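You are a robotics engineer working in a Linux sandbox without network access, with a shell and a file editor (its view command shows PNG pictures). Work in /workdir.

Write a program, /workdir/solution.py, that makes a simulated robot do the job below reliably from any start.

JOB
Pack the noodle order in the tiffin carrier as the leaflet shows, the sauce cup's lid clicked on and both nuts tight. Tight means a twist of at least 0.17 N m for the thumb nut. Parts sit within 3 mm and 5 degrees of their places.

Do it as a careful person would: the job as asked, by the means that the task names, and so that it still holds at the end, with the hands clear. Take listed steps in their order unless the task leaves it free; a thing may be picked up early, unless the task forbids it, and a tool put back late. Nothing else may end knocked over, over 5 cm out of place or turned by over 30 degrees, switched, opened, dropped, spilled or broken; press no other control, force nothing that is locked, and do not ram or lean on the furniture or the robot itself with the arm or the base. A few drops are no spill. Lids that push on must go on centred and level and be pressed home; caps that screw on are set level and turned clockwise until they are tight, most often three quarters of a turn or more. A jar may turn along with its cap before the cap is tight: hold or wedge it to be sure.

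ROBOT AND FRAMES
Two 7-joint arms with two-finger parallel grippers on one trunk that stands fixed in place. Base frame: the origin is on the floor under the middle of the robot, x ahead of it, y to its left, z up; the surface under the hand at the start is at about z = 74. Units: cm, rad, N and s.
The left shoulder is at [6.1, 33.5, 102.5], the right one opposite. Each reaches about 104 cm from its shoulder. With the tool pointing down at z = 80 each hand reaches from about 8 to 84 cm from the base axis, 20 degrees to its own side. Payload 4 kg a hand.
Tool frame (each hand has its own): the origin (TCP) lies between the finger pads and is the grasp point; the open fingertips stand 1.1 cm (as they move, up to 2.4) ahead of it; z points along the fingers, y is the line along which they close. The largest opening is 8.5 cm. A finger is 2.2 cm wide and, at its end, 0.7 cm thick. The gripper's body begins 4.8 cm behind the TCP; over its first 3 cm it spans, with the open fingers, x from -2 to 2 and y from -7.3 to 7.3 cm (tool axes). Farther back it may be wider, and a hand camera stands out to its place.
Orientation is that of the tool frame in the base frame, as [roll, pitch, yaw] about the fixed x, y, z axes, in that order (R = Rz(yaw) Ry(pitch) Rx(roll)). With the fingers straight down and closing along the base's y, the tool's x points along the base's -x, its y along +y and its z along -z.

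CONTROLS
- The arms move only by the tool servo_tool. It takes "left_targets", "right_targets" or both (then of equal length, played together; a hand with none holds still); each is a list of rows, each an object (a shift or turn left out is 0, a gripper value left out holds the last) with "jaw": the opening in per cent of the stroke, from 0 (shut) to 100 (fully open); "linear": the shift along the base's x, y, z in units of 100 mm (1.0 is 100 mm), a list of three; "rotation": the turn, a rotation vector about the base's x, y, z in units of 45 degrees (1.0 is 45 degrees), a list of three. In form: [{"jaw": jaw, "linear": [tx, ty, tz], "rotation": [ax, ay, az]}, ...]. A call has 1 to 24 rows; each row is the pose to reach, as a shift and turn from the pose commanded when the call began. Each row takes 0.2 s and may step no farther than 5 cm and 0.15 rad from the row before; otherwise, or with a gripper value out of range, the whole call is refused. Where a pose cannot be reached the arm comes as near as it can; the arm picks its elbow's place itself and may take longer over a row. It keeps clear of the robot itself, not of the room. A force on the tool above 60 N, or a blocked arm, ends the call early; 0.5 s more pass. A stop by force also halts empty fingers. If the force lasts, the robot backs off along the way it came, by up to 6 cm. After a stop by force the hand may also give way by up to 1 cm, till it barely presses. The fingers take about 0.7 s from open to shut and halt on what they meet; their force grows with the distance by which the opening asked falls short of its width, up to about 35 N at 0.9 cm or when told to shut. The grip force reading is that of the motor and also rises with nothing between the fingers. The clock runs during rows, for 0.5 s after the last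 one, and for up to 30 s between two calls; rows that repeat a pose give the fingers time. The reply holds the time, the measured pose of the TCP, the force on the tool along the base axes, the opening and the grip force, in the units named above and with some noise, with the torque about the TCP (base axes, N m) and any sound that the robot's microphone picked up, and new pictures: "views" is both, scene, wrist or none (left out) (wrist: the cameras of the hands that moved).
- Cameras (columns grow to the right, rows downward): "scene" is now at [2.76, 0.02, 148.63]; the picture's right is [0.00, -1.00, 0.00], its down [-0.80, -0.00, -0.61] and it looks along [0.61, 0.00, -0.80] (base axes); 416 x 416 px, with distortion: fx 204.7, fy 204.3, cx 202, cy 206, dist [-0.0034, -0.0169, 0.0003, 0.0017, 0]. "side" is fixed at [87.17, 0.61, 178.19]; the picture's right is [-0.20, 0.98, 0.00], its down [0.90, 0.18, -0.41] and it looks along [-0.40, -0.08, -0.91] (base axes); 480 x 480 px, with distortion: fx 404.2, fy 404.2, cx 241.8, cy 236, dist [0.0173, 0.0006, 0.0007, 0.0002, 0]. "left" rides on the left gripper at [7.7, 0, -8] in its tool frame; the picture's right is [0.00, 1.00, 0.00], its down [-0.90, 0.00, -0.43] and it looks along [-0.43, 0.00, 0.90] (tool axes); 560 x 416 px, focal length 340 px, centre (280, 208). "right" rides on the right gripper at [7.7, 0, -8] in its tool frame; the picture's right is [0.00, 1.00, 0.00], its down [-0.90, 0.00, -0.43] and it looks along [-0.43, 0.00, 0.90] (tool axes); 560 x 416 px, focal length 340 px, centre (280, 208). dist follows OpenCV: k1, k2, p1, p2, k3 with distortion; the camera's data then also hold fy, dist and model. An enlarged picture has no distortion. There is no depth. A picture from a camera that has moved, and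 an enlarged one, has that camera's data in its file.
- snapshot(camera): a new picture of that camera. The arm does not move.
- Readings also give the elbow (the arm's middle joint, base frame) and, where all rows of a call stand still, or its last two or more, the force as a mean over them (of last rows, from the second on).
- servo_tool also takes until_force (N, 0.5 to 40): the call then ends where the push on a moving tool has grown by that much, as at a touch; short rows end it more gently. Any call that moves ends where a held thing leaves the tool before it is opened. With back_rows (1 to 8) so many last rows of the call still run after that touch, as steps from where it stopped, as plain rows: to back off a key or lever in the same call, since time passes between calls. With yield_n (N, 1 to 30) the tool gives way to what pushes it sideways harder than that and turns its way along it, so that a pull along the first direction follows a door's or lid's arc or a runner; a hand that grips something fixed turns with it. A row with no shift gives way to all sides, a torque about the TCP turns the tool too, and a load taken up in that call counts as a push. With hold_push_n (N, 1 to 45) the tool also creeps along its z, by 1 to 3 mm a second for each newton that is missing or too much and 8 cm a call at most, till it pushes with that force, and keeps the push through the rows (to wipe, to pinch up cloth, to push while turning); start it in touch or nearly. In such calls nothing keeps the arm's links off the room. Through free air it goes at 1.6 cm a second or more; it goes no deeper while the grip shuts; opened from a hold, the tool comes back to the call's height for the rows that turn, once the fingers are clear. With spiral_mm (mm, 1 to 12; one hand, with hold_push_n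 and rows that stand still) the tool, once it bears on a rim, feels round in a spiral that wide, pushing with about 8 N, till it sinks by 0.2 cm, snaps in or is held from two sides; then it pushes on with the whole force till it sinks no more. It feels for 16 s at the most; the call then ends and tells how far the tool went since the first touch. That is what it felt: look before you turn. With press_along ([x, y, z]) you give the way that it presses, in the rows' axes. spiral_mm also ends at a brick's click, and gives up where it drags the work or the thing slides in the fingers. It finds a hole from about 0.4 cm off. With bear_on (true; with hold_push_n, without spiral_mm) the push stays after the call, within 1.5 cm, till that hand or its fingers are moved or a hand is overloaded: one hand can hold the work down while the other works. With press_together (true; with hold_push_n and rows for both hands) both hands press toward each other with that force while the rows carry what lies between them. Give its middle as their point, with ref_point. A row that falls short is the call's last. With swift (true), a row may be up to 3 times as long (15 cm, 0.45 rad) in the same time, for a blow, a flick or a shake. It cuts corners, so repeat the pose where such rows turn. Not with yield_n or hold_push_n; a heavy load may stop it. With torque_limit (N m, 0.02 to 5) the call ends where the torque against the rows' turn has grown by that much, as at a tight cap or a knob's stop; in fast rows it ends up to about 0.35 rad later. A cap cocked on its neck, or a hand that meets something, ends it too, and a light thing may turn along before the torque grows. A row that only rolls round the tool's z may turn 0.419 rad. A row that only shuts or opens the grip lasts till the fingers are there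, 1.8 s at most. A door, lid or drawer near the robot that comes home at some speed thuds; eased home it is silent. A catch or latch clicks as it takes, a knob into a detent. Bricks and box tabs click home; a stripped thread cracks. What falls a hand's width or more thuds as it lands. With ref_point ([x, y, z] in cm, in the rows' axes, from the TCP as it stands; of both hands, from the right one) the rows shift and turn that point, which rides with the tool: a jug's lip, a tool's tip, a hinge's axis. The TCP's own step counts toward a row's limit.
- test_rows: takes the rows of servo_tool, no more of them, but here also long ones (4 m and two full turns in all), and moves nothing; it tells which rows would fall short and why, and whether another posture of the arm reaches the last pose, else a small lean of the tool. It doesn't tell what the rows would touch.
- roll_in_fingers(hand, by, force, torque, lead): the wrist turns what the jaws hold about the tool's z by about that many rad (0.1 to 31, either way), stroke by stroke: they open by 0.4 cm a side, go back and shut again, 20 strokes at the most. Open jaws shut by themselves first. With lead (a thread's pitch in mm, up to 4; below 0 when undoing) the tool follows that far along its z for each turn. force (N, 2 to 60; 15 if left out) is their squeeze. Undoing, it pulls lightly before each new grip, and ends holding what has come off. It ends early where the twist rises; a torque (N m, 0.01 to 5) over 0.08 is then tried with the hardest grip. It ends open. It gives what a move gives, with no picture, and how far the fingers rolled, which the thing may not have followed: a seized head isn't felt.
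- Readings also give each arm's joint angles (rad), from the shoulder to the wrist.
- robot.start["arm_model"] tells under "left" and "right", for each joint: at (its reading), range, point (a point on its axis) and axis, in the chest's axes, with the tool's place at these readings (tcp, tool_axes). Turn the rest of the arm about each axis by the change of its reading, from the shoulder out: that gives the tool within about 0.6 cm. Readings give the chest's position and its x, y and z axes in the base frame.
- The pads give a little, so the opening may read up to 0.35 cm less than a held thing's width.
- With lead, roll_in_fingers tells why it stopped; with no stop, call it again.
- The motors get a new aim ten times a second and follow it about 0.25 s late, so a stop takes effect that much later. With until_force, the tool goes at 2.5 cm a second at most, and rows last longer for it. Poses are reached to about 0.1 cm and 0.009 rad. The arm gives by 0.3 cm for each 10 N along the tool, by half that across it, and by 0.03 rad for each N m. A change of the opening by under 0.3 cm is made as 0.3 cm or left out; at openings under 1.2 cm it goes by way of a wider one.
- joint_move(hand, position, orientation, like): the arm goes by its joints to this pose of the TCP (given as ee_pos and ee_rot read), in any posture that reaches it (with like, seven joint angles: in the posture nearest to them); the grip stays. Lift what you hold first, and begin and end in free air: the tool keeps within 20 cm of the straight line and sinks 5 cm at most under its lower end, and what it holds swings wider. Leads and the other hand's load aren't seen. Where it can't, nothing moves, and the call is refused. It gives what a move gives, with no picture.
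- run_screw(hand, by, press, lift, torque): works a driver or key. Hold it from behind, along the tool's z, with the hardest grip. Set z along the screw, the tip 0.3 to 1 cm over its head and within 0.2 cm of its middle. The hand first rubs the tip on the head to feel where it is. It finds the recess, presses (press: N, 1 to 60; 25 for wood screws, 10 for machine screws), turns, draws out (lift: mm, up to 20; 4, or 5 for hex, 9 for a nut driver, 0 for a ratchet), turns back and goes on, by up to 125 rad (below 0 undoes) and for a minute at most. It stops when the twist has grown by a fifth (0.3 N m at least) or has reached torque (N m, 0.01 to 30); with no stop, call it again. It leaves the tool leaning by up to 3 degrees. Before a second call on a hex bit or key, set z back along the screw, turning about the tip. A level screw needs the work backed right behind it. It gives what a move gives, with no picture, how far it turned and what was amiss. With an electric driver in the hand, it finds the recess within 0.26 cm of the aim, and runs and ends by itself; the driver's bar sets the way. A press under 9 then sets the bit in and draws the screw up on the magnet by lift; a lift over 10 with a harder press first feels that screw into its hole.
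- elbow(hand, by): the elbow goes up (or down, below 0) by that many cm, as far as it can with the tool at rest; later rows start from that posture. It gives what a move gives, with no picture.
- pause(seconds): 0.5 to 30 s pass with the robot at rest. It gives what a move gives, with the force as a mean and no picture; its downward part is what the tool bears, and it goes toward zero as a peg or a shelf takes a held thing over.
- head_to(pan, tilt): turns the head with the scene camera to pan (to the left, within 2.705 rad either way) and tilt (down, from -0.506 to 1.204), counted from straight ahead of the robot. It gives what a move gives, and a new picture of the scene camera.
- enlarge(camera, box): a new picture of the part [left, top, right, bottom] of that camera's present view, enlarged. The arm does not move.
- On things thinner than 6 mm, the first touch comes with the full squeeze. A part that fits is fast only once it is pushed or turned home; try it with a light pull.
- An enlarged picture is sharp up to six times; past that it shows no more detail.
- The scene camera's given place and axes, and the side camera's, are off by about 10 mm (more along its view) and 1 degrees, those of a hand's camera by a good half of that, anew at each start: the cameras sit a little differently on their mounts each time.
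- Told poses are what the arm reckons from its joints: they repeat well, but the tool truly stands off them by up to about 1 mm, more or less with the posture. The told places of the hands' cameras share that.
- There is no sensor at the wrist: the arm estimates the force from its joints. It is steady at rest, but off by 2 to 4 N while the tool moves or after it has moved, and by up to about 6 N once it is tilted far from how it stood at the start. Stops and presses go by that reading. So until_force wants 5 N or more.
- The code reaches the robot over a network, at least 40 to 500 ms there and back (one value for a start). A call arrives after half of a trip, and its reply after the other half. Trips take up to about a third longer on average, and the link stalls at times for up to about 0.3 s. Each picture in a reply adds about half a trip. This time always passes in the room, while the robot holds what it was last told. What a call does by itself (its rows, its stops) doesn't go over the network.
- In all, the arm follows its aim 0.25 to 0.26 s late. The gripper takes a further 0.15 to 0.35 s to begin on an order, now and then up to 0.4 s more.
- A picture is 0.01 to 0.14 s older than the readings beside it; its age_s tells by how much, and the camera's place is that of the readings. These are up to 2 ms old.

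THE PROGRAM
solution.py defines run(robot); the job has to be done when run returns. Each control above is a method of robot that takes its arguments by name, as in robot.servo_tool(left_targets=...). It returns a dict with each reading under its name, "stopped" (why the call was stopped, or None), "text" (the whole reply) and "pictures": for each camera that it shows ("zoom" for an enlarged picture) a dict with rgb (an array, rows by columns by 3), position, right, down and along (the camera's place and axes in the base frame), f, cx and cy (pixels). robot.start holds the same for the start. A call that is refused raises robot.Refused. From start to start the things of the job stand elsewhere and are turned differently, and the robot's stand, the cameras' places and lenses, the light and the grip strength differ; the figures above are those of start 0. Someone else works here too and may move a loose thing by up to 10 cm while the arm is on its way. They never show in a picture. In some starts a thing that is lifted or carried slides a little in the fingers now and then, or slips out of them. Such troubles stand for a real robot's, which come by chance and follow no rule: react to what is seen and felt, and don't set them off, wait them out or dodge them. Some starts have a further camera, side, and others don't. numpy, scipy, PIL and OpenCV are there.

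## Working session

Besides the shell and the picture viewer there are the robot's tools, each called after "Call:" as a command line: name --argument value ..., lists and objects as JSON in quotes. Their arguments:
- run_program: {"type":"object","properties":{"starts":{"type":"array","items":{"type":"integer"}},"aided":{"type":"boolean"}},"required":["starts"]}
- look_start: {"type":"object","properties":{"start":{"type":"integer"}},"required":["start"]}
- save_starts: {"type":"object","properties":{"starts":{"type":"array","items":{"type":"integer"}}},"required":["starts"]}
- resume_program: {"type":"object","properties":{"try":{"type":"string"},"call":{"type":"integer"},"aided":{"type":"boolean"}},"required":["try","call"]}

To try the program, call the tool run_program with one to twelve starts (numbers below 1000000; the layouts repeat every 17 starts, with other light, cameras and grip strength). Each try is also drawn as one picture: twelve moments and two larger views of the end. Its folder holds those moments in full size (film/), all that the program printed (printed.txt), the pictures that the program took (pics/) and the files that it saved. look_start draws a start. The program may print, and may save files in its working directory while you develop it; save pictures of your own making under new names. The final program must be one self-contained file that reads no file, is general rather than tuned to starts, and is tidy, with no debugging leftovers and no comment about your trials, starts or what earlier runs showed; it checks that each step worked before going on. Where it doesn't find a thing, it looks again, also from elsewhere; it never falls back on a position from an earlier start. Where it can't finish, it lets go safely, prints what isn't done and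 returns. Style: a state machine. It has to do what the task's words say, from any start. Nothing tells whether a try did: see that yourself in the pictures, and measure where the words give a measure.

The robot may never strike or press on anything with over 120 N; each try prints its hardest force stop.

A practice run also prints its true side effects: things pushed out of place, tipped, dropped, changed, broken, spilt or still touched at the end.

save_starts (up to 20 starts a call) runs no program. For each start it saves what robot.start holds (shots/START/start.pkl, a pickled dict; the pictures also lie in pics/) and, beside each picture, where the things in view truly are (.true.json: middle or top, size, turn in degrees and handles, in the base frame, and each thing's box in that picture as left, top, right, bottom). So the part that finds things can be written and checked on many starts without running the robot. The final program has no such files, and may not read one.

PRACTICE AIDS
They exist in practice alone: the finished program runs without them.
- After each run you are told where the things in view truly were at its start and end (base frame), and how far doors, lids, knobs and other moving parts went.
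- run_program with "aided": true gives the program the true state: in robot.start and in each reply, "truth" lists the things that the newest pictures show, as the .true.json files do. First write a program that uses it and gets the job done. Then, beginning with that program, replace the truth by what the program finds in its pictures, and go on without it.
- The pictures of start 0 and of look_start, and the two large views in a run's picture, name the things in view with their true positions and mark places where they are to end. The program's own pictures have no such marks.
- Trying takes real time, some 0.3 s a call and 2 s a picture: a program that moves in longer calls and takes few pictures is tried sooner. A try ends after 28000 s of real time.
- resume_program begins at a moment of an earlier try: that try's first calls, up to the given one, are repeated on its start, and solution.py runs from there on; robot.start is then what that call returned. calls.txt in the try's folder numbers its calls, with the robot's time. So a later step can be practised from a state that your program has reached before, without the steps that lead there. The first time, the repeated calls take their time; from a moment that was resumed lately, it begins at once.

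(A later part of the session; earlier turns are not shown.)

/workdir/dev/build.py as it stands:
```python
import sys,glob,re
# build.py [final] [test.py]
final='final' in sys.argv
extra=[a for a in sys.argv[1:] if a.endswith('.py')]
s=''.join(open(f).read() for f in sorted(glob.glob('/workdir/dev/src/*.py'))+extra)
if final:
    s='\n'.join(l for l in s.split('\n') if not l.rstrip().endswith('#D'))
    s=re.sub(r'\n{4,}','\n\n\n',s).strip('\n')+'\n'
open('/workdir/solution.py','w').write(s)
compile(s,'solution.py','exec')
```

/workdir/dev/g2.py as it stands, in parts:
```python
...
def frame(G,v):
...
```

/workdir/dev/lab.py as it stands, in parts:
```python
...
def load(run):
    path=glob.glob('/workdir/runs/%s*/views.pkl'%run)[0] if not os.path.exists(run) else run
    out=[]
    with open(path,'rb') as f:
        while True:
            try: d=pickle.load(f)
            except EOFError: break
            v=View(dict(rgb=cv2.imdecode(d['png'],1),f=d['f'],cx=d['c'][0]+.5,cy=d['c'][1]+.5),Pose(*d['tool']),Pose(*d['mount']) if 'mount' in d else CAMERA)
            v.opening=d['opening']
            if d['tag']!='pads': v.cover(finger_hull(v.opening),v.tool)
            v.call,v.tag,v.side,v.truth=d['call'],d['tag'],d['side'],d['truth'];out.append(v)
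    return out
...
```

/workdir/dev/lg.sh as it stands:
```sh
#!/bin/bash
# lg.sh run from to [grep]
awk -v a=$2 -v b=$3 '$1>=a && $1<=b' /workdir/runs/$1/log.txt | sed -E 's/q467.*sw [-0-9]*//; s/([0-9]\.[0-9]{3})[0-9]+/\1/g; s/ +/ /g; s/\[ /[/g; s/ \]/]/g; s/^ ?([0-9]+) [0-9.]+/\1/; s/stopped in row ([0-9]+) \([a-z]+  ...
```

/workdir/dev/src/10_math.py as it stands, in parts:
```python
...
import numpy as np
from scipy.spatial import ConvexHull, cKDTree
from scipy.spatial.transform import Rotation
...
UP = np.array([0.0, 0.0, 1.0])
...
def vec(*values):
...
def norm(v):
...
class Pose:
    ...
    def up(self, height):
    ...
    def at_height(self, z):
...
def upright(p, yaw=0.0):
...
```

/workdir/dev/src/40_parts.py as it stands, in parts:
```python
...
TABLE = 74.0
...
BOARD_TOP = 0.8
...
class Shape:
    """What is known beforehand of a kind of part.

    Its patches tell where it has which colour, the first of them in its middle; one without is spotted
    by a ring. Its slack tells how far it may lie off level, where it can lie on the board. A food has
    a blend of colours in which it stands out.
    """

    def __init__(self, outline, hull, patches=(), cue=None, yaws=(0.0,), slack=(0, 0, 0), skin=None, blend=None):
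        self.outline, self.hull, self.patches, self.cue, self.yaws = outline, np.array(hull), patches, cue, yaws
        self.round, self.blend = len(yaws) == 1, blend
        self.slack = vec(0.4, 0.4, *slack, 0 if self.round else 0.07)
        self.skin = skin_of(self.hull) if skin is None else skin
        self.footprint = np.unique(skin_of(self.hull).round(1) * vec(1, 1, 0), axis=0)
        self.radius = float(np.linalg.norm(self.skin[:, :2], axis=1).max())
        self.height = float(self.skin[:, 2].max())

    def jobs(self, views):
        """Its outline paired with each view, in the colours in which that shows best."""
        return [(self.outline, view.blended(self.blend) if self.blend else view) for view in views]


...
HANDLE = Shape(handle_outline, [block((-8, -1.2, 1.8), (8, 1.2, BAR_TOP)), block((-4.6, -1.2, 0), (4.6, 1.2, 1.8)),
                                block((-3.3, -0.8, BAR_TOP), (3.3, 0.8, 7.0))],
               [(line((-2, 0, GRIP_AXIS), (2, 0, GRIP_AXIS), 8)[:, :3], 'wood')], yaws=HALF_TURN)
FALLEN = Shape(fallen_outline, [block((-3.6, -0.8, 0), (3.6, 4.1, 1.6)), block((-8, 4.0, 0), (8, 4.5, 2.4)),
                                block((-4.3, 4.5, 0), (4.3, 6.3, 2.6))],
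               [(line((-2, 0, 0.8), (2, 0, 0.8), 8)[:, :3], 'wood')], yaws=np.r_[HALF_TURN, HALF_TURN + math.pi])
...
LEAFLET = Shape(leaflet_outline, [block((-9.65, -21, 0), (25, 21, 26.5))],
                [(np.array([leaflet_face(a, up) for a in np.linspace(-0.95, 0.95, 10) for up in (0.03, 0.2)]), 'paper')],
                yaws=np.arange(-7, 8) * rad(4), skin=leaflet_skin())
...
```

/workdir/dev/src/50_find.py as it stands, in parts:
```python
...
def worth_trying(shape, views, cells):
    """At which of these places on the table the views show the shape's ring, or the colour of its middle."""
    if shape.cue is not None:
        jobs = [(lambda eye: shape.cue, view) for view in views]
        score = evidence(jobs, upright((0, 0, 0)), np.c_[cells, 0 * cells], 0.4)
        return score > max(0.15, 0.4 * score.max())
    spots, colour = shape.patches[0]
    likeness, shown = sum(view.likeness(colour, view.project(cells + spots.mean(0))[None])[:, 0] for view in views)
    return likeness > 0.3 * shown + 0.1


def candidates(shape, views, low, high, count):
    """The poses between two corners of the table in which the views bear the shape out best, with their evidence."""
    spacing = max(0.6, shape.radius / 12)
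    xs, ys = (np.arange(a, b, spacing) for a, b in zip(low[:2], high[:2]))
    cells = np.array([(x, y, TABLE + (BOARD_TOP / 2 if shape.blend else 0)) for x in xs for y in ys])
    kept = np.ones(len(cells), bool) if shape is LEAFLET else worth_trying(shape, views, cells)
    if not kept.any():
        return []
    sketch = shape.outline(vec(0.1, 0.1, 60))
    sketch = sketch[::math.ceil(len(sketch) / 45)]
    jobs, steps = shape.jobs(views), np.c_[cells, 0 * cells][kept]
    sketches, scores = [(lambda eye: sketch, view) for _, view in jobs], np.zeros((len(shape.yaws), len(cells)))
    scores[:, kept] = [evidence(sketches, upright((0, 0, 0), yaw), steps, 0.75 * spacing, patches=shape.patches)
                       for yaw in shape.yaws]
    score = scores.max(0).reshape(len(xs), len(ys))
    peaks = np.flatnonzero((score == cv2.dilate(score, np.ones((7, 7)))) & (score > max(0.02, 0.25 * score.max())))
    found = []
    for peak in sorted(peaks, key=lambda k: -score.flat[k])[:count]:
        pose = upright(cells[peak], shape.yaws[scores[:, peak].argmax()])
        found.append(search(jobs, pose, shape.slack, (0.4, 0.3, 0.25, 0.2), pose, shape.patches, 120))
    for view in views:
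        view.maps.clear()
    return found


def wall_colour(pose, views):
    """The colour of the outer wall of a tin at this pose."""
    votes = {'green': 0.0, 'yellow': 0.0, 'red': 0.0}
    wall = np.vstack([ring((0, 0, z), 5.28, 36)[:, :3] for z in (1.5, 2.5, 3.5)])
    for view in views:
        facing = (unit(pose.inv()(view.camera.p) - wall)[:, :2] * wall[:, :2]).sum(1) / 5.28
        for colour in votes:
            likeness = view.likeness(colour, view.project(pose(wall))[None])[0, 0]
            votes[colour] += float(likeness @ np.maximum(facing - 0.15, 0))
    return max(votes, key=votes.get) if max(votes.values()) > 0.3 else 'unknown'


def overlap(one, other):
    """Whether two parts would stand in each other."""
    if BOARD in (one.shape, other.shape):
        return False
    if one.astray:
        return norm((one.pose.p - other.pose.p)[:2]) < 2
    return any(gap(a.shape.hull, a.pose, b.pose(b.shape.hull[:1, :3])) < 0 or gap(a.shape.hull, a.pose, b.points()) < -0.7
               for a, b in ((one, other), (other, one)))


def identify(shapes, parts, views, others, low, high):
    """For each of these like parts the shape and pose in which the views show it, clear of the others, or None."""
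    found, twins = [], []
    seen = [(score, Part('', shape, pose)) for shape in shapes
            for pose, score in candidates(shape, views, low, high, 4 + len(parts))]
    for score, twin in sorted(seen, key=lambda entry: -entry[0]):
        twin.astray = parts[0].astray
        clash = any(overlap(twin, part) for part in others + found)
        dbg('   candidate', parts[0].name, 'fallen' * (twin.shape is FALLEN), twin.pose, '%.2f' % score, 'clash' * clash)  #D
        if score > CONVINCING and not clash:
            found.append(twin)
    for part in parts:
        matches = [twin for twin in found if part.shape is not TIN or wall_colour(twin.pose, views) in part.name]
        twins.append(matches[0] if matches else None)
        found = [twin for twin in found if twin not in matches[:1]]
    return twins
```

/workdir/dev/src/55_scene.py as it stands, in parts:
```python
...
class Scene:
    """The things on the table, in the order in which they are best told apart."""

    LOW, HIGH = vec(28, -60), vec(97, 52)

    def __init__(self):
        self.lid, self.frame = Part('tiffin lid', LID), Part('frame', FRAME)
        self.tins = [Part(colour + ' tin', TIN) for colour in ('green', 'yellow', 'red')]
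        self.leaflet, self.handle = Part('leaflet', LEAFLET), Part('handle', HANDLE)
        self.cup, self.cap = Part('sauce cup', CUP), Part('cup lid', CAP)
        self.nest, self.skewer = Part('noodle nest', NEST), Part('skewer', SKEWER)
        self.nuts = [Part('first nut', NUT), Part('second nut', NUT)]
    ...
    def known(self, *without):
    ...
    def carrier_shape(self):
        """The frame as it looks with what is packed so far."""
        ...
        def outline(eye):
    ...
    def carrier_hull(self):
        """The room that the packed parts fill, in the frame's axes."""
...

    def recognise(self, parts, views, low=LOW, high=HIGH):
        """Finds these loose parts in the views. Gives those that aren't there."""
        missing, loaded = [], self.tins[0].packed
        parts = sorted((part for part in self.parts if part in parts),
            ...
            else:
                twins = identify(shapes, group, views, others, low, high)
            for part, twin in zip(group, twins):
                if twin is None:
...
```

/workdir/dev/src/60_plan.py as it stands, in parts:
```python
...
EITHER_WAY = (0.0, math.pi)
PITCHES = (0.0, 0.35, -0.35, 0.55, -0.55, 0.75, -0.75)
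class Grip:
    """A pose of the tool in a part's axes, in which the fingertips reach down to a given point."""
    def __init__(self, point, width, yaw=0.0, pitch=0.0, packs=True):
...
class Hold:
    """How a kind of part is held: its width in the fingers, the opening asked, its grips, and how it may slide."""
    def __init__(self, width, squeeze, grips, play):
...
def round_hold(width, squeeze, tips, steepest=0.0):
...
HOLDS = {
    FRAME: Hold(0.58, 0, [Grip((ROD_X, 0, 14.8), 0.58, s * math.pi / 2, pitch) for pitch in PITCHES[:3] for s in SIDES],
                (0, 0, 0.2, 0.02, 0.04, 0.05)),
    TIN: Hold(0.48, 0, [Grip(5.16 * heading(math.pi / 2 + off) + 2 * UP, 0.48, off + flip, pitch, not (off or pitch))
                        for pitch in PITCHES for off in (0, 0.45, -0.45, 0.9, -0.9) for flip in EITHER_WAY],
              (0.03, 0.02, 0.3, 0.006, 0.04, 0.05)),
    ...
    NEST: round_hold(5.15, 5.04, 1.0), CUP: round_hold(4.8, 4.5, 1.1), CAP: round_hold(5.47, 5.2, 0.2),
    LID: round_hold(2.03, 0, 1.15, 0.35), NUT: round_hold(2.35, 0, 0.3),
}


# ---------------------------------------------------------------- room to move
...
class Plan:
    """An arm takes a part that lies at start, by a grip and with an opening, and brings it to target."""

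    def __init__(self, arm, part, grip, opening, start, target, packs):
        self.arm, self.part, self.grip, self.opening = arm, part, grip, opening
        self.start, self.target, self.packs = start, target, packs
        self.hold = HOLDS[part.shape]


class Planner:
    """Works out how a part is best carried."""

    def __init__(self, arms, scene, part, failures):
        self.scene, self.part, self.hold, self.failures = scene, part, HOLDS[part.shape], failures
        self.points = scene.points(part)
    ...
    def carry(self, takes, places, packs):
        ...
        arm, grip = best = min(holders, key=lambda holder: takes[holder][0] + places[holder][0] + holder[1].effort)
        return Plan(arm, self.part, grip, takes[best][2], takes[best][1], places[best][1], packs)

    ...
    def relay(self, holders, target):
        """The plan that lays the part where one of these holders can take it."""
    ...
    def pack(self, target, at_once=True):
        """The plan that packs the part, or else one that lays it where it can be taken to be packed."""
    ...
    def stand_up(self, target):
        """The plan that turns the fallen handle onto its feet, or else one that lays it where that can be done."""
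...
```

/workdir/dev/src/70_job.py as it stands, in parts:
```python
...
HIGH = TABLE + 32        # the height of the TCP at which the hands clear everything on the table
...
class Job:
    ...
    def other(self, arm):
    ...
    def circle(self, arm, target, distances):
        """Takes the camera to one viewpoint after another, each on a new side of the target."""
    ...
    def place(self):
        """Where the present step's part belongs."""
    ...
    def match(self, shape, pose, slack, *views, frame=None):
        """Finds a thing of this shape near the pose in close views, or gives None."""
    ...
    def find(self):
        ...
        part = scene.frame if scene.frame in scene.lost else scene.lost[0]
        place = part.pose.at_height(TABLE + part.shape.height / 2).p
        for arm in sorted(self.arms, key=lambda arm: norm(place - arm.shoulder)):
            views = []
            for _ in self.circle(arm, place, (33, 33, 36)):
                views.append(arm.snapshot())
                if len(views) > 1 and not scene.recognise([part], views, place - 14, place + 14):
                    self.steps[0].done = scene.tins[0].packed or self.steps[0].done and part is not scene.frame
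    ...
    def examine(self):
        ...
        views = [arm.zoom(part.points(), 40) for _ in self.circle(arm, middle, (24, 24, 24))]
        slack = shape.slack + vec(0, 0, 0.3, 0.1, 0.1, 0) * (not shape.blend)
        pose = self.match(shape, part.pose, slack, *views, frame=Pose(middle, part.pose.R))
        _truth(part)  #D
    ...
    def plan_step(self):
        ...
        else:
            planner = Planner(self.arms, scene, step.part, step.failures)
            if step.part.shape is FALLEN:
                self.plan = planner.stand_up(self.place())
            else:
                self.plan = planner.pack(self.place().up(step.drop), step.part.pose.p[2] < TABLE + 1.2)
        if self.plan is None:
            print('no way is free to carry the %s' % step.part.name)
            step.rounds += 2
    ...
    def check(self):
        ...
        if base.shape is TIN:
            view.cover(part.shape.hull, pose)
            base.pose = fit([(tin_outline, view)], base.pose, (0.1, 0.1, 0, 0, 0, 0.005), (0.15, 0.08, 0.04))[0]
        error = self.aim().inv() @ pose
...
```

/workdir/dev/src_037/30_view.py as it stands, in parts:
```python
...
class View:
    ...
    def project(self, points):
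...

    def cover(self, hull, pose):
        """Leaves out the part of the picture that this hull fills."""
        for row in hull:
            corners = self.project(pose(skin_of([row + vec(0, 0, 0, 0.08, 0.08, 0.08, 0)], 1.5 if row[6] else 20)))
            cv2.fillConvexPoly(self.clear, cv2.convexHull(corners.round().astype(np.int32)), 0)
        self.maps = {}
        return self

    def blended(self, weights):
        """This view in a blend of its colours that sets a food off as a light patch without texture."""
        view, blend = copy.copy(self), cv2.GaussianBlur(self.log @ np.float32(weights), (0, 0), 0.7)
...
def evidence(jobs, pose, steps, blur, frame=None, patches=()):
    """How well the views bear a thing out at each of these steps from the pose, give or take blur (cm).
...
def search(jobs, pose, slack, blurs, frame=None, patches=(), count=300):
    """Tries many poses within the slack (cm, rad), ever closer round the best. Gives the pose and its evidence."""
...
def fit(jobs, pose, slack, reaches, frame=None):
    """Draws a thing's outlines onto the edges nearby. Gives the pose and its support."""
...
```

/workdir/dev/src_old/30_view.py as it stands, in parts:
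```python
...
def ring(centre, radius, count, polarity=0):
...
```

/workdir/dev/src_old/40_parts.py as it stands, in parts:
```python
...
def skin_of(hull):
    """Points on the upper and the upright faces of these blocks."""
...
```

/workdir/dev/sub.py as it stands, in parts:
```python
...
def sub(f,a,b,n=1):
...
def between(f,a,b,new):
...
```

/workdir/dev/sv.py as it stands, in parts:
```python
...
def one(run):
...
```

Call:
run_program --starts '[80,5,75,69]' --aided true

```text
start 80: the program ran to its end; ended at 288 s after 132 calls; force stops 0; side effects: none; picture: runs/038_start80/film.png
truly, at the start (base frame, cm): tiffin frame middle [65.3, -11.1, 83.6], turned 20.0 degrees; green tin middle [50.8, 12.5, 76.6], turned -149.0 degrees; yellow tin middle [67.2, -29.4, 76.6], turned -93.0 degrees; red tin middle [68.8, 12.3, 76.6], turned 84.0 degrees; meatball skewer middle [48.5, -10.7, 76.1], turned -7.0 degrees; noodle nest middle [58.0, -42.0, 75.4], turned 85.0 degrees; chilli sauce cup middle [68.8, -45.5, 75.4], turned -99.0 degrees; tiffin lid middle [49.5, -30.7, 75.2], turned -104.0 degrees; carrying handle middle [83.0, 26.2, 77.5], turned -173.0 degrees; cup lid middle [48.5, -45.0, 74.5], turned 14.0 degrees; thumb nut middle [83.2, -48.3, 74.7], turned 48.0 degrees; thumb nut middle [85.5, -39.0, 74.7], turned -27.0 degrees; serving board middle [48.6, -8.2, 74.4], turned -94.0 degrees
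truly, at the end (base frame, cm): tiffin frame middle [65.3, -11.1, 83.6], turned 20.0 degrees; green tin middle [50.8, 12.5, 76.6], turned -149.0 degrees; yellow tin middle [67.2, -29.4, 76.6], turned -93.0 degrees; red tin middle [68.8, 12.3, 76.6], turned 84.0 degrees; meatball skewer middle [48.5, -10.7, 76.1], turned -7.0 degrees; noodle nest middle [58.0, -42.0, 75.4], turned 85.0 degrees; chilli sauce cup middle [68.8, -45.5, 75.4], turned -99.0 degrees; tiffin lid middle [49.5, -30.7, 75.2], turned -104.0 degrees; carrying handle middle [87.5, 25.0, 75.1], turned 164.0 degrees; cup lid middle [48.5, -45.0, 74.5], turned 14.0 degrees; thumb nut middle [83.2, -48.3, 74.7], turned 48.0 degrees; thumb nut middle [85.5, -39.0, 74.7], turned -27.0 degrees; handle board middle [33.7, -74.3, 81.3], turned -90.0 degrees; noodle tray middle [62.0, 61.5, 74.9], turned -90.0 degrees; table number middle [28.7, -74.3, 79.3], turned -90.0 degrees
THREAD: a part slipped out of the left hand
no way is free to carry the handle
no way is free to carry the handle
no way is free to carry the handle
Not done: stand the frame within reach; green tin on the rods; skewer in the green tin; yellow tin on the rods; noodle nest in the yellow tin; red tin on the rods; sauce cup in the red tin; cup lid on the cup; cup lid clicked on; tiffin lid on the red tin; handle on the rods; nut on the left rod; nut on the right rod; left nut tight; right nut tight

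start 5: the program ran to its end; ended at 382 s after 200 calls; force stops 0; side effects: none; picture: runs/038_start5/film.png
truly, at the start (base frame, cm): tiffin frame middle [66.2, -4.5, 83.6], turned -167.0 degrees; green tin middle [53.0, 21.5, 76.6], turned 91.0 degrees; yellow tin middle [69.6, -26.0, 76.6], turned -80.0 degrees; red tin middle [70.5, 19.0, 76.6], turned -66.0 degrees; meatball skewer middle [46.5, 3.3, 76.1], turned -171.0 degrees; noodle nest middle [50.3, -11.1, 76.2], turned -91.0 degrees; chilli sauce cup middle [49.3, -38.1, 75.4], turned 16.0 degrees; tiffin lid middle [54.2, -24.6, 75.2], turned -80.0 degrees; carrying handle middle [56.8, 39.8, 77.5], turned 135.0 degrees; cup lid middle [90.3, -31.9, 74.5], turned 71.0 degrees; thumb nut middle [56.1, -40.6, 74.7], turned 112.0 degrees; thumb nut middle [67.5, -37.9, 74.7], turned 164.0 degrees; serving board middle [49.8, -1.1, 74.4], turned -97.0 degrees; handle board middle [33.7, -69.3, 81.3], turned -90.0 degrees
truly, at the end (base frame, cm): tiffin frame middle [66.2, -4.5, 83.6], turned -167.0 degrees; green tin middle [53.1, 21.4, 76.6], turned 91.0 degrees; yellow tin middle [69.6, -26.0, 76.6], turned -80.0 degrees; red tin middle [70.5, 19.0, 76.6], turned -66.0 degrees; meatball skewer middle [46.5, 3.3, 76.1], turned -171.0 degrees; noodle nest middle [50.3, -11.1, 76.2], turned -91.0 degrees; chilli sauce cup middle [49.3, -38.1, 75.4], turned 16.0 degrees; tiffin lid middle [54.2, -24.6, 75.2], turned -80.0 degrees; carrying handle middle [56.5, 18.2, 81.0], turned -85.0 degrees; cup lid middle [90.3, -31.9, 74.5], turned 71.0 degrees; thumb nut middle [56.1, -40.6, 74.7], turned 112.0 degrees; thumb nut middle [67.5, -37.9, 74.7], turned 164.0 degrees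; handle board middle [33.7, -69.3, 81.3], turned -90.0 degrees; tomato sauce bottle middle [18.0, -61.3, 81.0], turned -90.0 degrees; table number middle [28.7, -69.3, 79.3], turned -90.0 degrees; slotted stand middle [31.5, -69.3, 76.0], turned -90.0 degrees
THREAD: dropped for practice
THREAD: dropped for practice
EXAMINE: the handle is not where it was
EXAMINE: the handle is not where it was
EXAMINE: the handle is not where it was
EXAMINE: the handle is not where it was
Not done: stand the frame within reach; green tin on the rods; skewer in the green tin; yellow tin on the rods; noodle nest in the yellow tin; red tin on the rods; sauce cup in the red tin; cup lid on the cup; cup lid clicked on; tiffin lid on the red tin; handle on the rods; nut on the left rod; nut on the right rod; left nut tight; right nut tight

start 75: the program ran to its end; ended at 513 s after 225 calls; force stops 0; side effects: none; picture: runs/038_start75/film.png
truly, at the start (base frame, cm): tiffin frame middle [61.1, -2.6, 83.6], turned 5.0 degrees; green tin middle [43.9, 24.1, 76.6], turned 66.0 degrees; yellow tin middle [62.8, -23.9, 76.6], turned -121.0 degrees; red tin middle [62.9, 16.3, 76.6], turned -71.0 degrees; meatball skewer middle [40.3, -0.2, 76.1], turned 24.0 degrees; noodle nest middle [42.0, -9.9, 76.2], turned -99.0 degrees; chilli sauce cup middle [48.6, -35.0, 75.4], turned 95.0 degrees; tiffin lid middle [46.0, -21.7, 75.2], turned -90.0 degrees; carrying handle middle [68.3, 32.9, 77.5], turned 147.0 degrees; cup lid middle [60.2, -40.9, 74.5], turned 169.0 degrees; thumb nut middle [69.9, -40.2, 74.7], turned 10.0 degrees; thumb nut middle [78.7, -41.1, 74.7], turned 92.0 degrees; serving board middle [42.9, -3.8, 74.4], turned -99.0 degrees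; leaflet middle [85.2, -8.9, 87.3], turned -88.0 degrees
truly, at the end (base frame, cm): tiffin frame middle [61.1, -2.6, 83.6], turned 5.0 degrees; green tin middle [43.9, 24.1, 76.6], turned 66.0 degrees; yellow tin middle [62.8, -23.9, 76.6], turned -121.0 degrees; red tin middle [62.8, 16.4, 76.6], turned -72.0 degrees; meatball skewer middle [40.3, -0.2, 76.1], turned 24.0 degrees; noodle nest middle [42.0, -9.9, 76.2], turned -99.0 degrees; chilli sauce cup middle [48.6, -35.0, 75.4], turned 95.0 degrees; tiffin lid middle [46.0, -21.7, 75.2], turned -90.0 degrees; carrying handle middle [63.2, 16.8, 81.0], turned 97.0 degrees; cup lid middle [60.2, -40.9, 74.5], turned 169.0 degrees; thumb nut middle [69.9, -40.2, 74.7], turned 10.0 degrees; thumb nut middle [78.7, -41.1, 74.7], turned 92.0 degrees; handle board middle [28.7, -69.3, 81.3], turned -90.0 degrees; table number middle [23.7, -69.3, 79.3], turned -90.0 degrees; tomato sauce bottle middle [13.0, -61.3, 81.0], turned -90.0 degrees; slotted stand middle [26.5, -69.3, 76.0], turned -90.0 degrees
THREAD: dropped for practice
EXAMINE: the handle is not where it was
EXAMINE: the handle is not where it was
EXAMINE: the handle is not where it was
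EXAMINE: the handle is not where it was
Not done: stand the frame within reach; green tin on the rods; skewer in the green tin; yellow tin on the rods; noodle nest in the yellow tin; red tin on the rods; sauce cup in the red tin; cup lid on the cup; cup lid clicked on; tiffin lid on the red tin; handle on the rods; nut on the left rod; nut on the right rod; left nut tight; right nut tight

start 69: the program ran to its end; ended at 354 s after 159 calls; force stops 0; side effects: none; picture: runs/038_start69/film.png
truly, at the start (base frame, cm): tiffin frame middle [61.9, -5.2, 83.6], turned -93.0 degrees; green tin middle [43.9, 29.0, 76.6], turned -113.0 degrees; yellow tin middle [60.0, -25.6, 76.6], turned -78.0 degrees; red tin middle [62.5, 15.4, 76.6], turned -64.0 degrees; meatball skewer middle [37.1, 12.1, 75.3], turned -79.0 degrees; noodle nest middle [51.1, -5.8, 75.9], turned -116.0 degrees; chilli sauce cup middle [52.0, -41.4, 75.4], turned -110.0 degrees; tiffin lid middle [44.4, -24.6, 75.2], turned 158.0 degrees; carrying handle middle [65.4, 33.6, 77.5], turned 31.0 degrees; cup lid middle [75.4, -33.5, 74.5], turned 173.0 degrees; thumb nut middle [76.4, -41.6, 74.7], turned 109.0 degrees; thumb nut middle [67.8, -37.7, 74.7], turned -28.0 degrees; serving board middle [45.8, 0.5, 74.4], turned -94.0 degrees
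truly, at the end (base frame, cm): tiffin frame middle [61.9, -5.2, 83.6], turned -93.0 degrees; green tin middle [43.9, 29.0, 76.6], turned -113.0 degrees; yellow tin middle [60.0, -25.6, 76.6], turned -78.0 degrees; red tin middle [62.5, 15.3, 76.6], turned -63.0 degrees; meatball skewer middle [37.1, 12.1, 75.3], turned -79.0 degrees; noodle nest middle [51.1, -5.8, 75.9], turned -116.0 degrees; chilli sauce cup middle [52.0, -41.4, 75.4], turned -110.0 degrees; tiffin lid middle [44.4, -24.6, 75.2], turned 158.0 degrees; carrying handle middle [62.8, 26.1, 78.9], turned -98.0 degrees; cup lid middle [75.4, -33.5, 74.5], turned 173.0 degrees; thumb nut middle [76.4, -41.6, 74.7], turned 109.0 degrees; thumb nut middle [67.8, -37.7, 74.7], turned -28.0 degrees; handle board middle [28.7, -69.3, 81.3], turned -90.0 degrees; table number middle [23.7, -69.3, 79.3], turned -90.0 degrees; slotted stand middle [26.5, -69.3, 76.0], turned -90.0 degrees; noodle tray middle [57.0, 66.5, 74.9], turned -90.0 degrees
THREAD: dropped for practice
EXAMINE: the handle is not where it was
EXAMINE: the handle is not where it was
EXAMINE: the handle is not where it was
EXAMINE: the handle is not where it was
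Not done: stand the frame within reach; green tin on the rods; skewer in the green tin; yellow tin on the rods; noodle nest in the yellow tin; red tin on the rods; sauce cup in the red tin; cup lid on the cup; cup lid clicked on; tiffin lid on the red tin; handle on the rods; nut on the left rod; nut on the right rod; left nut tight; right nut tight
```

```bash
cd /workdir/dev; ./lg.sh 038_start80 50 85 "==|SETBACK|match|handle|plan" | head -30;  ./lg.sh 038_start69 50 85 "==|SETBACK|match|handle|plan" | head -24; ./lg.sh 038_start5 50 130 "==|SETBACK|match|REST|GOT|TRUTH|plan|load" | head -40
```

```text
52 plan left packs <83.09 26.22 74.00 yaw -173.1 tilt 0.0> -> <58.00 0.00 90.00 yaw 90.0 tilt 0.0> lean 20 3.87
52 == SIGHT handle
52 == TAKE handle
54 match 0.91 <82.98 26.24 74.00 yaw -173.2 tilt 0.0> moved [-0.11 0.03 -0.] [0. 0. -0.16]
54 TRUTH carrying handle [83.0, 26.2, 77.5] -173.0 0 [74.0, 81.0]
58 == THREAD handle
58 GOT handle rounds 2
59 SETBACK a part slipped out of the left hand
59 == RECOVER handle
63 == FIND handle
68 candidate handle fallen <86.75 22.32 74.00 yaw -16.2 tilt 0.0> 0.65 
68 candidate handle <83.37 25.85 74.00 yaw 166.8 tilt 0.0> 0.12 
68 candidate handle <83.00 20.19 74.00 yaw 162.8 tilt 0.0> 0.09 
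68 candidate handle <68.98 19.72 74.00 yaw 9.5 tilt 0.0> 0.04 
68 candidate handle <75.16 39.48 74.00 yaw 136.0 tilt 0.0> 0.03 
68 == EXAMINE handle
74 match 0.67 <86.77 22.46 73.89 yaw -15.9 tilt 1.4> moved [0.02 0.14 -0.11] [1.35 -0.42 0.33]
74 match 0.68 <86.80 22.43 74.01 yaw -15.9 tilt 1.8> moved [0.05 0.11 0.01] [1.01 -1.52 0.27]
74 TRUTH carrying handle [87.5, 25.0, 75.1] 164.0 96 [73.5, 76.6]
74 == SURVEY handle
51 match 0.98 <65.50 33.58 74.00 yaw -149.4 tilt 0.0> moved [-0.07 0.01 -0.] [-0. 0. 0.15]
51 TRUTH carrying handle [65.4, 33.6, 77.5] 31.0 0 [74.0, 81.0]
55 == THREAD handle
55 GOT handle rounds 2
59 REST drop carrying handle [([62.8, 26.1, 78.9], -98.0, 22)]
59 SETBACK dropped for practice
59 == RECOVER handle
63 == FIND handle
67 candidate handle <63.00 26.85 74.00 yaw 79.0 tilt 0.0> 0.21 
67 candidate handle fallen <58.24 17.03 74.00 yaw 69.8 tilt 0.0> 0.13 
67 candidate handle fallen <66.57 26.69 74.00 yaw 105.1 tilt 0.0> 0.12 
67 candidate handle <56.22 16.19 74.00 yaw 96.5 tilt 0.0> 0.09 
67 candidate handle fallen <63.62 29.56 74.00 yaw 81.1 tilt 0.0> 0.07 
69 candidate handle <63.00 26.87 74.00 yaw 79.8 tilt 0.0> 0.16 
69 candidate handle fallen <59.50 27.19 74.00 yaw -118.2 tilt 0.0> 0.10 
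69 candidate handle fallen <58.24 17.06 74.00 yaw 69.2 tilt 0.0> 0.10 
69 candidate handle fallen <66.56 26.54 74.00 yaw 105.1 tilt 0.0> 0.08 
69 candidate handle <56.22 16.19 74.00 yaw 97.3 tilt 0.0> 0.07 
69 candidate handle <56.95 18.75 74.00 yaw 54.0 tilt 0.0> 0.05 
69 == SURVEY handle
51 match 0.96 <56.73 39.78 74.00 yaw 134.8 tilt 0.0> moved [-0. -0.03 -0.] [0. -0. 0.29]
51 TRUTH carrying handle [56.8, 39.8, 77.5] 135.0 0 [74.0, 81.0]
55 == THREAD handle
55 GOT handle rounds 2
59 REST drop carrying handle [([50.5, 30.9, 75.1], 39.0, 96)]
59 SETBACK dropped for practice
59 == RECOVER handle
63 == FIND handle
67 == EXAMINE handle
74 match 0.65 <48.85 33.05 74.02 yaw -140.9 tilt 1.9> moved [0.06 0.04 0.02] [1.81 -0.43 0.79]
74 match 0.64 <48.84 33.01 74.09 yaw -141.5 tilt 0.8> moved [0.05 -0.01 0.09] [0.79 0.03 0.24]
74 TRUTH carrying handle [50.5, 30.9, 75.1] 39.0 96 [73.5, 76.6]
74 plan left <48.85 33.05 74.00 yaw -140.9 tilt 0.0> -> <54.50 35.22 80.29 yaw 0.0 tilt 95.3> lean 43 8.52
74 == TAKE handle
77 match 0.75 <48.76 32.99 74.00 yaw -141.1 tilt 0.0> moved [-0.09 -0.05 -0.] [0. -0. -0.16]
77 TRUTH carrying handle [50.5, 30.9, 75.1] 39.0 96 [73.5, 76.6]
81 == SET_DOWN handle
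84 load at <54.50 35.21 80.31 yaw -0.1 tilt 95.6> wanted 79.99
86 plan left packs <54.50 36.00 74.00 yaw 180.0 tilt 0.0> -> <58.00 0.00 90.00 yaw -90.0 tilt 0.0> lean 0 3.87
86 == SIGHT handle
86 == TAKE handle
88 match 0.92 <54.52 35.97 74.00 yaw -179.9 tilt 0.0> moved [0.02 -0.03 -0.] [-0. -0. 0.12]
88 TRUTH carrying handle [54.6, 36.0, 77.5] 180.0 0 [74.0, 81.0]
92 == THREAD handle
92 GOT handle rounds 3
97 REST drop carrying handle [([56.5, 18.2, 81.0], -85.0, 0)]
97 SETBACK dropped for practice
97 == RECOVER handle
101 == FIND handle
107 == SURVEY handle
126 == EXAMINE handle
```

```bash
cd /workdir; cat > /tmp/e.py <<'EOF'
from sub import *
f='50_find.py'
between(f, "def candidates(", "def wall_colour", '''def sketch_scores(shape, views, cells, blur):
    """How well the shape's outline from above fits at each of these places, for each of its yaws."""
    scores = np.zeros((len(shape.yaws), len(cells)))
    kept = np.ones(len(cells), bool) if shape is LEAFLET else worth_trying(shape, views, cells)
    if kept.any():
        sketch = shape.outline(vec(0.1, 0.1, 60))
        sketch = sketch[::math.ceil(len(sketch) / 45)]
        jobs, steps = [(lambda eye: sketch, view) for view in views], np.c_[cells, 0 * cells][kept]
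        scores[:, kept] = [evidence(jobs, upright((0, 0, 0), yaw), steps, blur, patches=shape.patches)
                           for yaw in shape.yaws]
    return scores


def candidates(shape, views, low, high, count):
    """The poses between two corners in which the views bear the shape out best, each with its evidence."""
    spacing, jobs = max(0.6, shape.radius / 12), shape.jobs(views)
    xs, ys, zs = (np.arange(a, b + 0.01, step) for a, b, step in zip(low, high, (spacing, spacing, 1.5)))
    layers = np.array([[(x, y, z + (BOARD_TOP / 2 if shape.blend else 0)) for x in xs for y in ys] for z in zs])
    scores = np.hstack([sketch_scores(shape, [view for _, view in jobs], cells, 0.75 * spacing) for cells in layers])
    score = scores.max(0).reshape(len(zs), len(xs), len(ys))
    peaks = np.flatnonzero((score == maximum_filter(score, (5, 7, 7))) & (score > max(0.02, 0.25 * score.max())))
    slack, tries = (shape.slack, 120) if len(zs) == 1 else (shape.loose, 400)
    found = []
    for peak in sorted(peaks, key=lambda k: -score.flat[k])[:count]:
        pose = upright(layers.reshape(-1, 3)[peak], shape.yaws[scores[:, peak].argmax()])
        found.append(search(jobs, pose, slack, (0.4, 0.3, 0.25, 0.2), pose, shape.patches, tries))
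    for view in views:
        view.maps.clear()
    return found


''')
sub(f, "        return norm((one.pose.p - other.pose.p)[:2]) < 2\n", "        return one.shape is other.shape and norm(one.pose.p - other.pose.p) < 2\n")
sub(f, "def identify(shapes, parts, views, others, low, high):", "def identify(shapes, parts, views, others, boxes):")
sub(f, """for shape in shapes
            for pose, score in candidates(shape, views, low, high, 4 + len(parts))]""", """for shape in shapes for box in boxes
            for pose, score in candidates(shape, views, *box, 4 + len(parts))]""")
sub(f, "At which of these places on the table the views", "At which of these places the views")
sub('10_math.py', "from scipy.spatial import", "from scipy.ndimage import maximum_filter\nfrom scipy.spatial import")
f='40_parts.py'
sub(f, """        self.skin = skin_of""", """        self.loose = self.slack + (vec(0, 0, 0.2, 0, 0, 0) if blend else vec(0, 0, 0.5, 0.15, 0.15, 0))
        self.skin = skin_of""")
sub(f, """by a ring. Its slack tells how far it may lie off level, where it can lie on the board. A food has
    a blend of colours in which it stands out.""", """by a ring. Its slack tells how far it may lie off level, where it can lie on the board; one that was
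    dropped lies looser. A food has a blend of colours in which it stands out.""")
f='30_view.py'
between(f, "    def cover(self", "    def blended", '''    def cover(self, hull, pose):
        """This view without the part of the picture that the hull fills."""
        view = copy.copy(self)
        view.clear, view.maps = self.clear.copy(), {}
        for row in hull:
            corners = self.project(pose(skin_of([row + vec(0, 0, 0, 0.08, 0.08, 0.08, 0)], 1.5 if row[6] else 20)))
            cv2.fillConvexPoly(view.clear, cv2.convexHull(corners.round().astype(np.int32)), 0)
        return view

''')
f='55_scene.py'
sub(f, "LOW, HIGH = vec(28, -60), vec(97, 52)", "LOW, HIGH = vec(28, -60, TABLE), vec(97, 52, TABLE)")
between(f, "    def recognise(", "            for part, twin in zip", '''    def look_for(self, group, views, low, high):
        """What the views show of these like parts between two corners of the table."""
        part, carrier = group[0], self.frame.pose
        shapes, others = [part.shape], self.known(*group, *self.lost)
        boxes = [(low, high)]
        if part is self.leaflet:
            others, boxes = [], [(vec(70, -35, TABLE), vec(110, 30, TABLE))]
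        elif part is self.frame:
            shapes, others = [self.carrier_shape()], [other for other in others if not other.packed]
        elif part.astray:
            boxes = [(low, high + 6 * UP)] + ([(carrier.p + (-8, -8, 7), carrier.p + (8, 8, 19))] if carrier else [])
        elif self.tins[0].packed:
            views = [view.cover(self.carrier_hull(), carrier) for view in views]
        if part is self.handle:
            shapes = [HANDLE, FALLEN]
        return identify(shapes, group, views, others + [spot for spot in self.phantoms if spot.shape in shapes], boxes)

    def recognise(self, parts, views, low=LOW, high=HIGH):
        """Finds these loose parts in the views. Gives those that aren't there."""
        missing, loaded = [], self.tins[0].packed
        parts = sorted((part for part in self.parts if part in parts),
                       key=lambda part: (loaded and part is not self.frame, part.astray))
        for (shape, _), group in itertools.groupby(parts, lambda part: (part.shape, part.astray)):
            group = list(group)
''')
sub(f, "            for part, twin in zip(group, twins):", "            for part, twin in zip(group, self.look_for(group, views, low, high)):")
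f='70_job.py'
sub(f, """            view.cover(part.shape.hull, pose)
            base.pose = fit([(tin_outline, view)], base.pose,""", """            jobs = [(tin_outline, view.cover(part.shape.hull, pose))]
            base.pose = fit(jobs, base.pose,""")
sub(f, """        place = part.pose.at_height(TABLE + part.shape.height / 2).p
""", """        place, span = part.pose.at_height(TABLE).p, vec(14, 14, 0)
""")
sub(f, "self.circle(arm, place, (33, 33, 36))", "self.circle(arm, place + part.shape.height / 2 * UP, (33, 33, 36))")
sub(f, "views, place - 14, place + 14)", "views, place - span, place + span)")
sub(f, """        slack = shape.slack + vec(0, 0, 0.3, 0.1, 0.1, 0) * (not shape.blend)
        pose = self.match(shape, part.pose, slack, *views""", """        pose = self.match(shape, part.pose, 0.6 * shape.loose, *views""")
sub(f, """            planner = Planner(self.arms, scene, step.part, step.failures)
            if step.part.shape is FALLEN:
                self.plan = planner.stand_up(self.place())
            else:
                self.plan = planner.pack(self.place().up(step.drop), step.part.pose.p[2] < TABLE + 1.2)
""", """            planner = Planner(self.arms, scene, step.part, step.failures)
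            if step.part.shape is FALLEN:
                drag = Planner(self.arms, scene, step.part, step.failures, BY_THE_GRIP)
                self.plan = planner.stand_up(self.place()) or drag.relay(drag.holders, self.place())
            else:
                self.plan = planner.pack(self.place().up(step.drop), step.part.pose.p[2] < TABLE + 1.2)
""")
f='60_plan.py'
sub(f, """NUT: round_hold(2.35, 0, 0.3),
}
""", """NUT: round_hold(2.35, 0, 0.3),
}
BY_THE_GRIP = Hold(1.57, 0, [Grip((0, 0, 0.2), 1.57, flip, pitch) for pitch in PITCHES for flip in EITHER_WAY], (0,) * 6)
""")
sub(f, """    def __init__(self, arm, part, grip, opening, start, target, packs):
        self.arm, self.part, self.grip, self.opening = arm, part, grip, opening
        self.start, self.target, self.packs = start, target, packs
        self.hold = HOLDS[part.shape]
""", """    def __init__(self, arm, part, hold, grip, opening, start, target, packs):
        self.arm, self.part, self.hold, self.grip, self.opening = arm, part, hold, grip, opening
        self.start, self.target, self.packs = start, target, packs
""")
sub(f, "Plan(arm, self.part, grip,", "Plan(arm, self.part, self.hold, grip,")
sub(f, """part, failures):
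        self.scene, self.part, self.hold, self.failures = scene, part, HOLDS[part.shape], failures""", """part, failures, hold=None):
        self.scene, self.part, self.hold, self.failures = scene, part, hold or HOLDS[part.shape], failures""")
EOF
cd dev/src; ../py /tmp/e.py; cd ..; sed -i 's/v.cover(finger_hull(v.opening),v.tool)$/v=v.cover(finger_hull(v.opening),v.tool)/' lab.py; grep -n "cover" lab.py sv.py mksurv.py src/*.py | grep -v covered | cut -c1-170; cat sv.py | head -40
```

```text
lab.py:21:            if d['tag']!='pads': v=v.cover(finger_hull(v.opening),v.tool)
lab.py:41:    v.opening=d['opening']; v=v.cover(finger_hull(v.opening),v.tool)
src/20_arm.py:54:        """The tool's yaw, counted in the one turn that the last joint covers."""
src/20_arm.py:192:        return self.view_of(reply['pictures'][self.side]).cover(finger_hull(self.opening), self.pose)
src/20_arm.py:222:        return view.cover(finger_hull(self.opening), self.pose)
src/30_view.py:32:    def cover(self, hull, pose):
src/55_scene.py:90:            views = [view.cover(self.carrier_hull(), carrier) for view in views]
src/70_job.py:23:    RECOVER = 'recover'
src/70_job.py:273:        view = plan.arm.snapshot().cover(plan.part.shape.hull, self.load())
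src/70_job.py:604:            jobs = [(tin_outline, view.cover(part.shape.hull, pose))]
src/70_job.py:682:    def recover(self):
# survey margins: for each part the score of the true candidate(s) and of the best false, unclashed one
import os; os.environ['OMP_NUM_THREADS']=os.environ['OPENBLAS_NUM_THREADS']='1'
from lab import *
import lab,pickle,time
from multiprocessing import Pool
cv2.setNumThreads(1)
S=pickle.load(open('/workdir/dev/surveys.pkl','rb'))
N={'frame':'tiffin frame','skewer':'meatball skewer','sauce cup':'chilli sauce cup','handle':'carrying handle','first nut':'thumb nut','board':'serving board','green tin':' tin'}
def one(run):
    V=[view_from(d) for d in S[run]]; L=[]; lab.dbg=lambda *a: L.append(a)
    T={(t['name'],round(t['centre'][0]/3),round(t['centre'][1]/3)):t for v in V for t in v.truth or []}.values()
    sc=Scene(); t0=time.time(); miss=sc.recognise(sc.parts,V); R={}
    for _,name,pose,score,clash in [a for a in L if 'candidate' in a[0]]:
        ts=[t for t in T if t['name'].endswith(N.get(name,name))]
        if not ts: continue
        d=min(norm(pose.p[:2]-t['centre'][:2]) for t in ts); ok=d<(5 if name=='leaflet' else 1.2)
        r=R.setdefault(name,dict(true=[],false=[0],err=0))
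        if ok and not clash: r['true'].append(float(score)); r['err']=max(r['err'],d)
        elif not clash: r['false'].append(float(score))
    return run,[m.name for m in miss],R,time.time()-t0
if __name__=='__main__':
    with Pool(int(os.environ.get('J',4))) as p: out=p.map(one,[r for r in S if len(sys.argv)<2 or any(a in r for a in sys.argv[1:])],1)
    print('missing',[(r[-2:],m) for r,m,_,_ in out if m],'time %.0f'%np.mean([o[3] for o in out]))
    for name in out[0][2]:
        k={'green tin':3,'first nut':2}.get(name,1)
        tr=sorted(((sorted(R[name]['true']+[0]*k)[-k],r[-2:]) for r,_,R,_ in out if name in R)); fa=sorted(((max(R[name]['false']),r[-2:]) for r,_,R,_ in out if name in R),reverse=True)
        print('%-11s true low'%name,' '.join('%.2f(%s)'%x for x in tr[:4]),'med %.2f'%tr[len(tr)//2][0],'| false high',' '.join('%.2f(%s)'%x for x in fa[:3]),'| err %.2f'%max(R[name]['err'] for _,_,R,_ in out if name in R))
```

```bash
cd /workdir; python3 dev/build.py; python3 dev/names.py; wc -l solution.py dev/src/*.py; ls | head -50; ls dev
```

```text
undefined set()
attrs? ['Enum', 'Refused', 'append', 'argmax', 'as_euler', 'as_matrix', 'as_rotvec', 'astype', 'default_rng', 'dump', 'equations', 'flat', 'index', 'join', 'mean', 'normal', 'query', 'replace', 'reshape', 'solve', 'split', 'startswith', 'time', 'tolist', 'transpose', 'value', 'vertices']
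unused ['__matmul__', '__call__', '__repr__']
long []
  2232 solution.py
    37 dev/src/05_debug.py
   125 dev/src/10_math.py
    77 dev/src/15_hull.py
   223 dev/src/20_arm.py
    69 dev/src/25_outline.py
   214 dev/src/30_view.py
    64 dev/src/35_mount.py
   220 dev/src/40_parts.py
    87 dev/src/50_find.py
   126 dev/src/55_scene.py
   273 dev/src/60_plan.py
   717 dev/src/70_job.py
  4464 total
dev
pics
runs
shots
solution.py
start0
G.pkl
G2.pkl
G_cam.pkl
G_ee.pkl
G_eepos.pkl
a1.py
base.py
build.py
c1.py
c2.py
c3.py
c4.py
c5.py
cl.py
col.py
ct.py
ct2.py
d1.py
data.py
dh.py
dims.py
drops.py
food.pkl
food_views.pkl
g1.py
g2.py
g3.py
g4.py
g5.py
grip1.py
h46.py
kin.py
lab.py
lay.py
lay2.py
layouts.pkl
leaf.py
lg.sh
m1.py
mksurv.py
mont.py
mounts.pkl
mounts2.pkl
mounts3.pkl
names.py
nb.py
nc.py
off.py
p1.py
p2.py
pr.sh
py
src
src_028
src_030
src_031
src_035
src_037
src_old
st.py
sub.py
surveys.pkl
sv.py
t_cal.py
t_data.py
t_mech.py
t_n2.py
t_nut.py
t_q.py
t_x.py
tab.py
tl.py
tw.py
v1.py
vw.py
x1.py
x2.py
x3.py
x4.py
xlib.py
```

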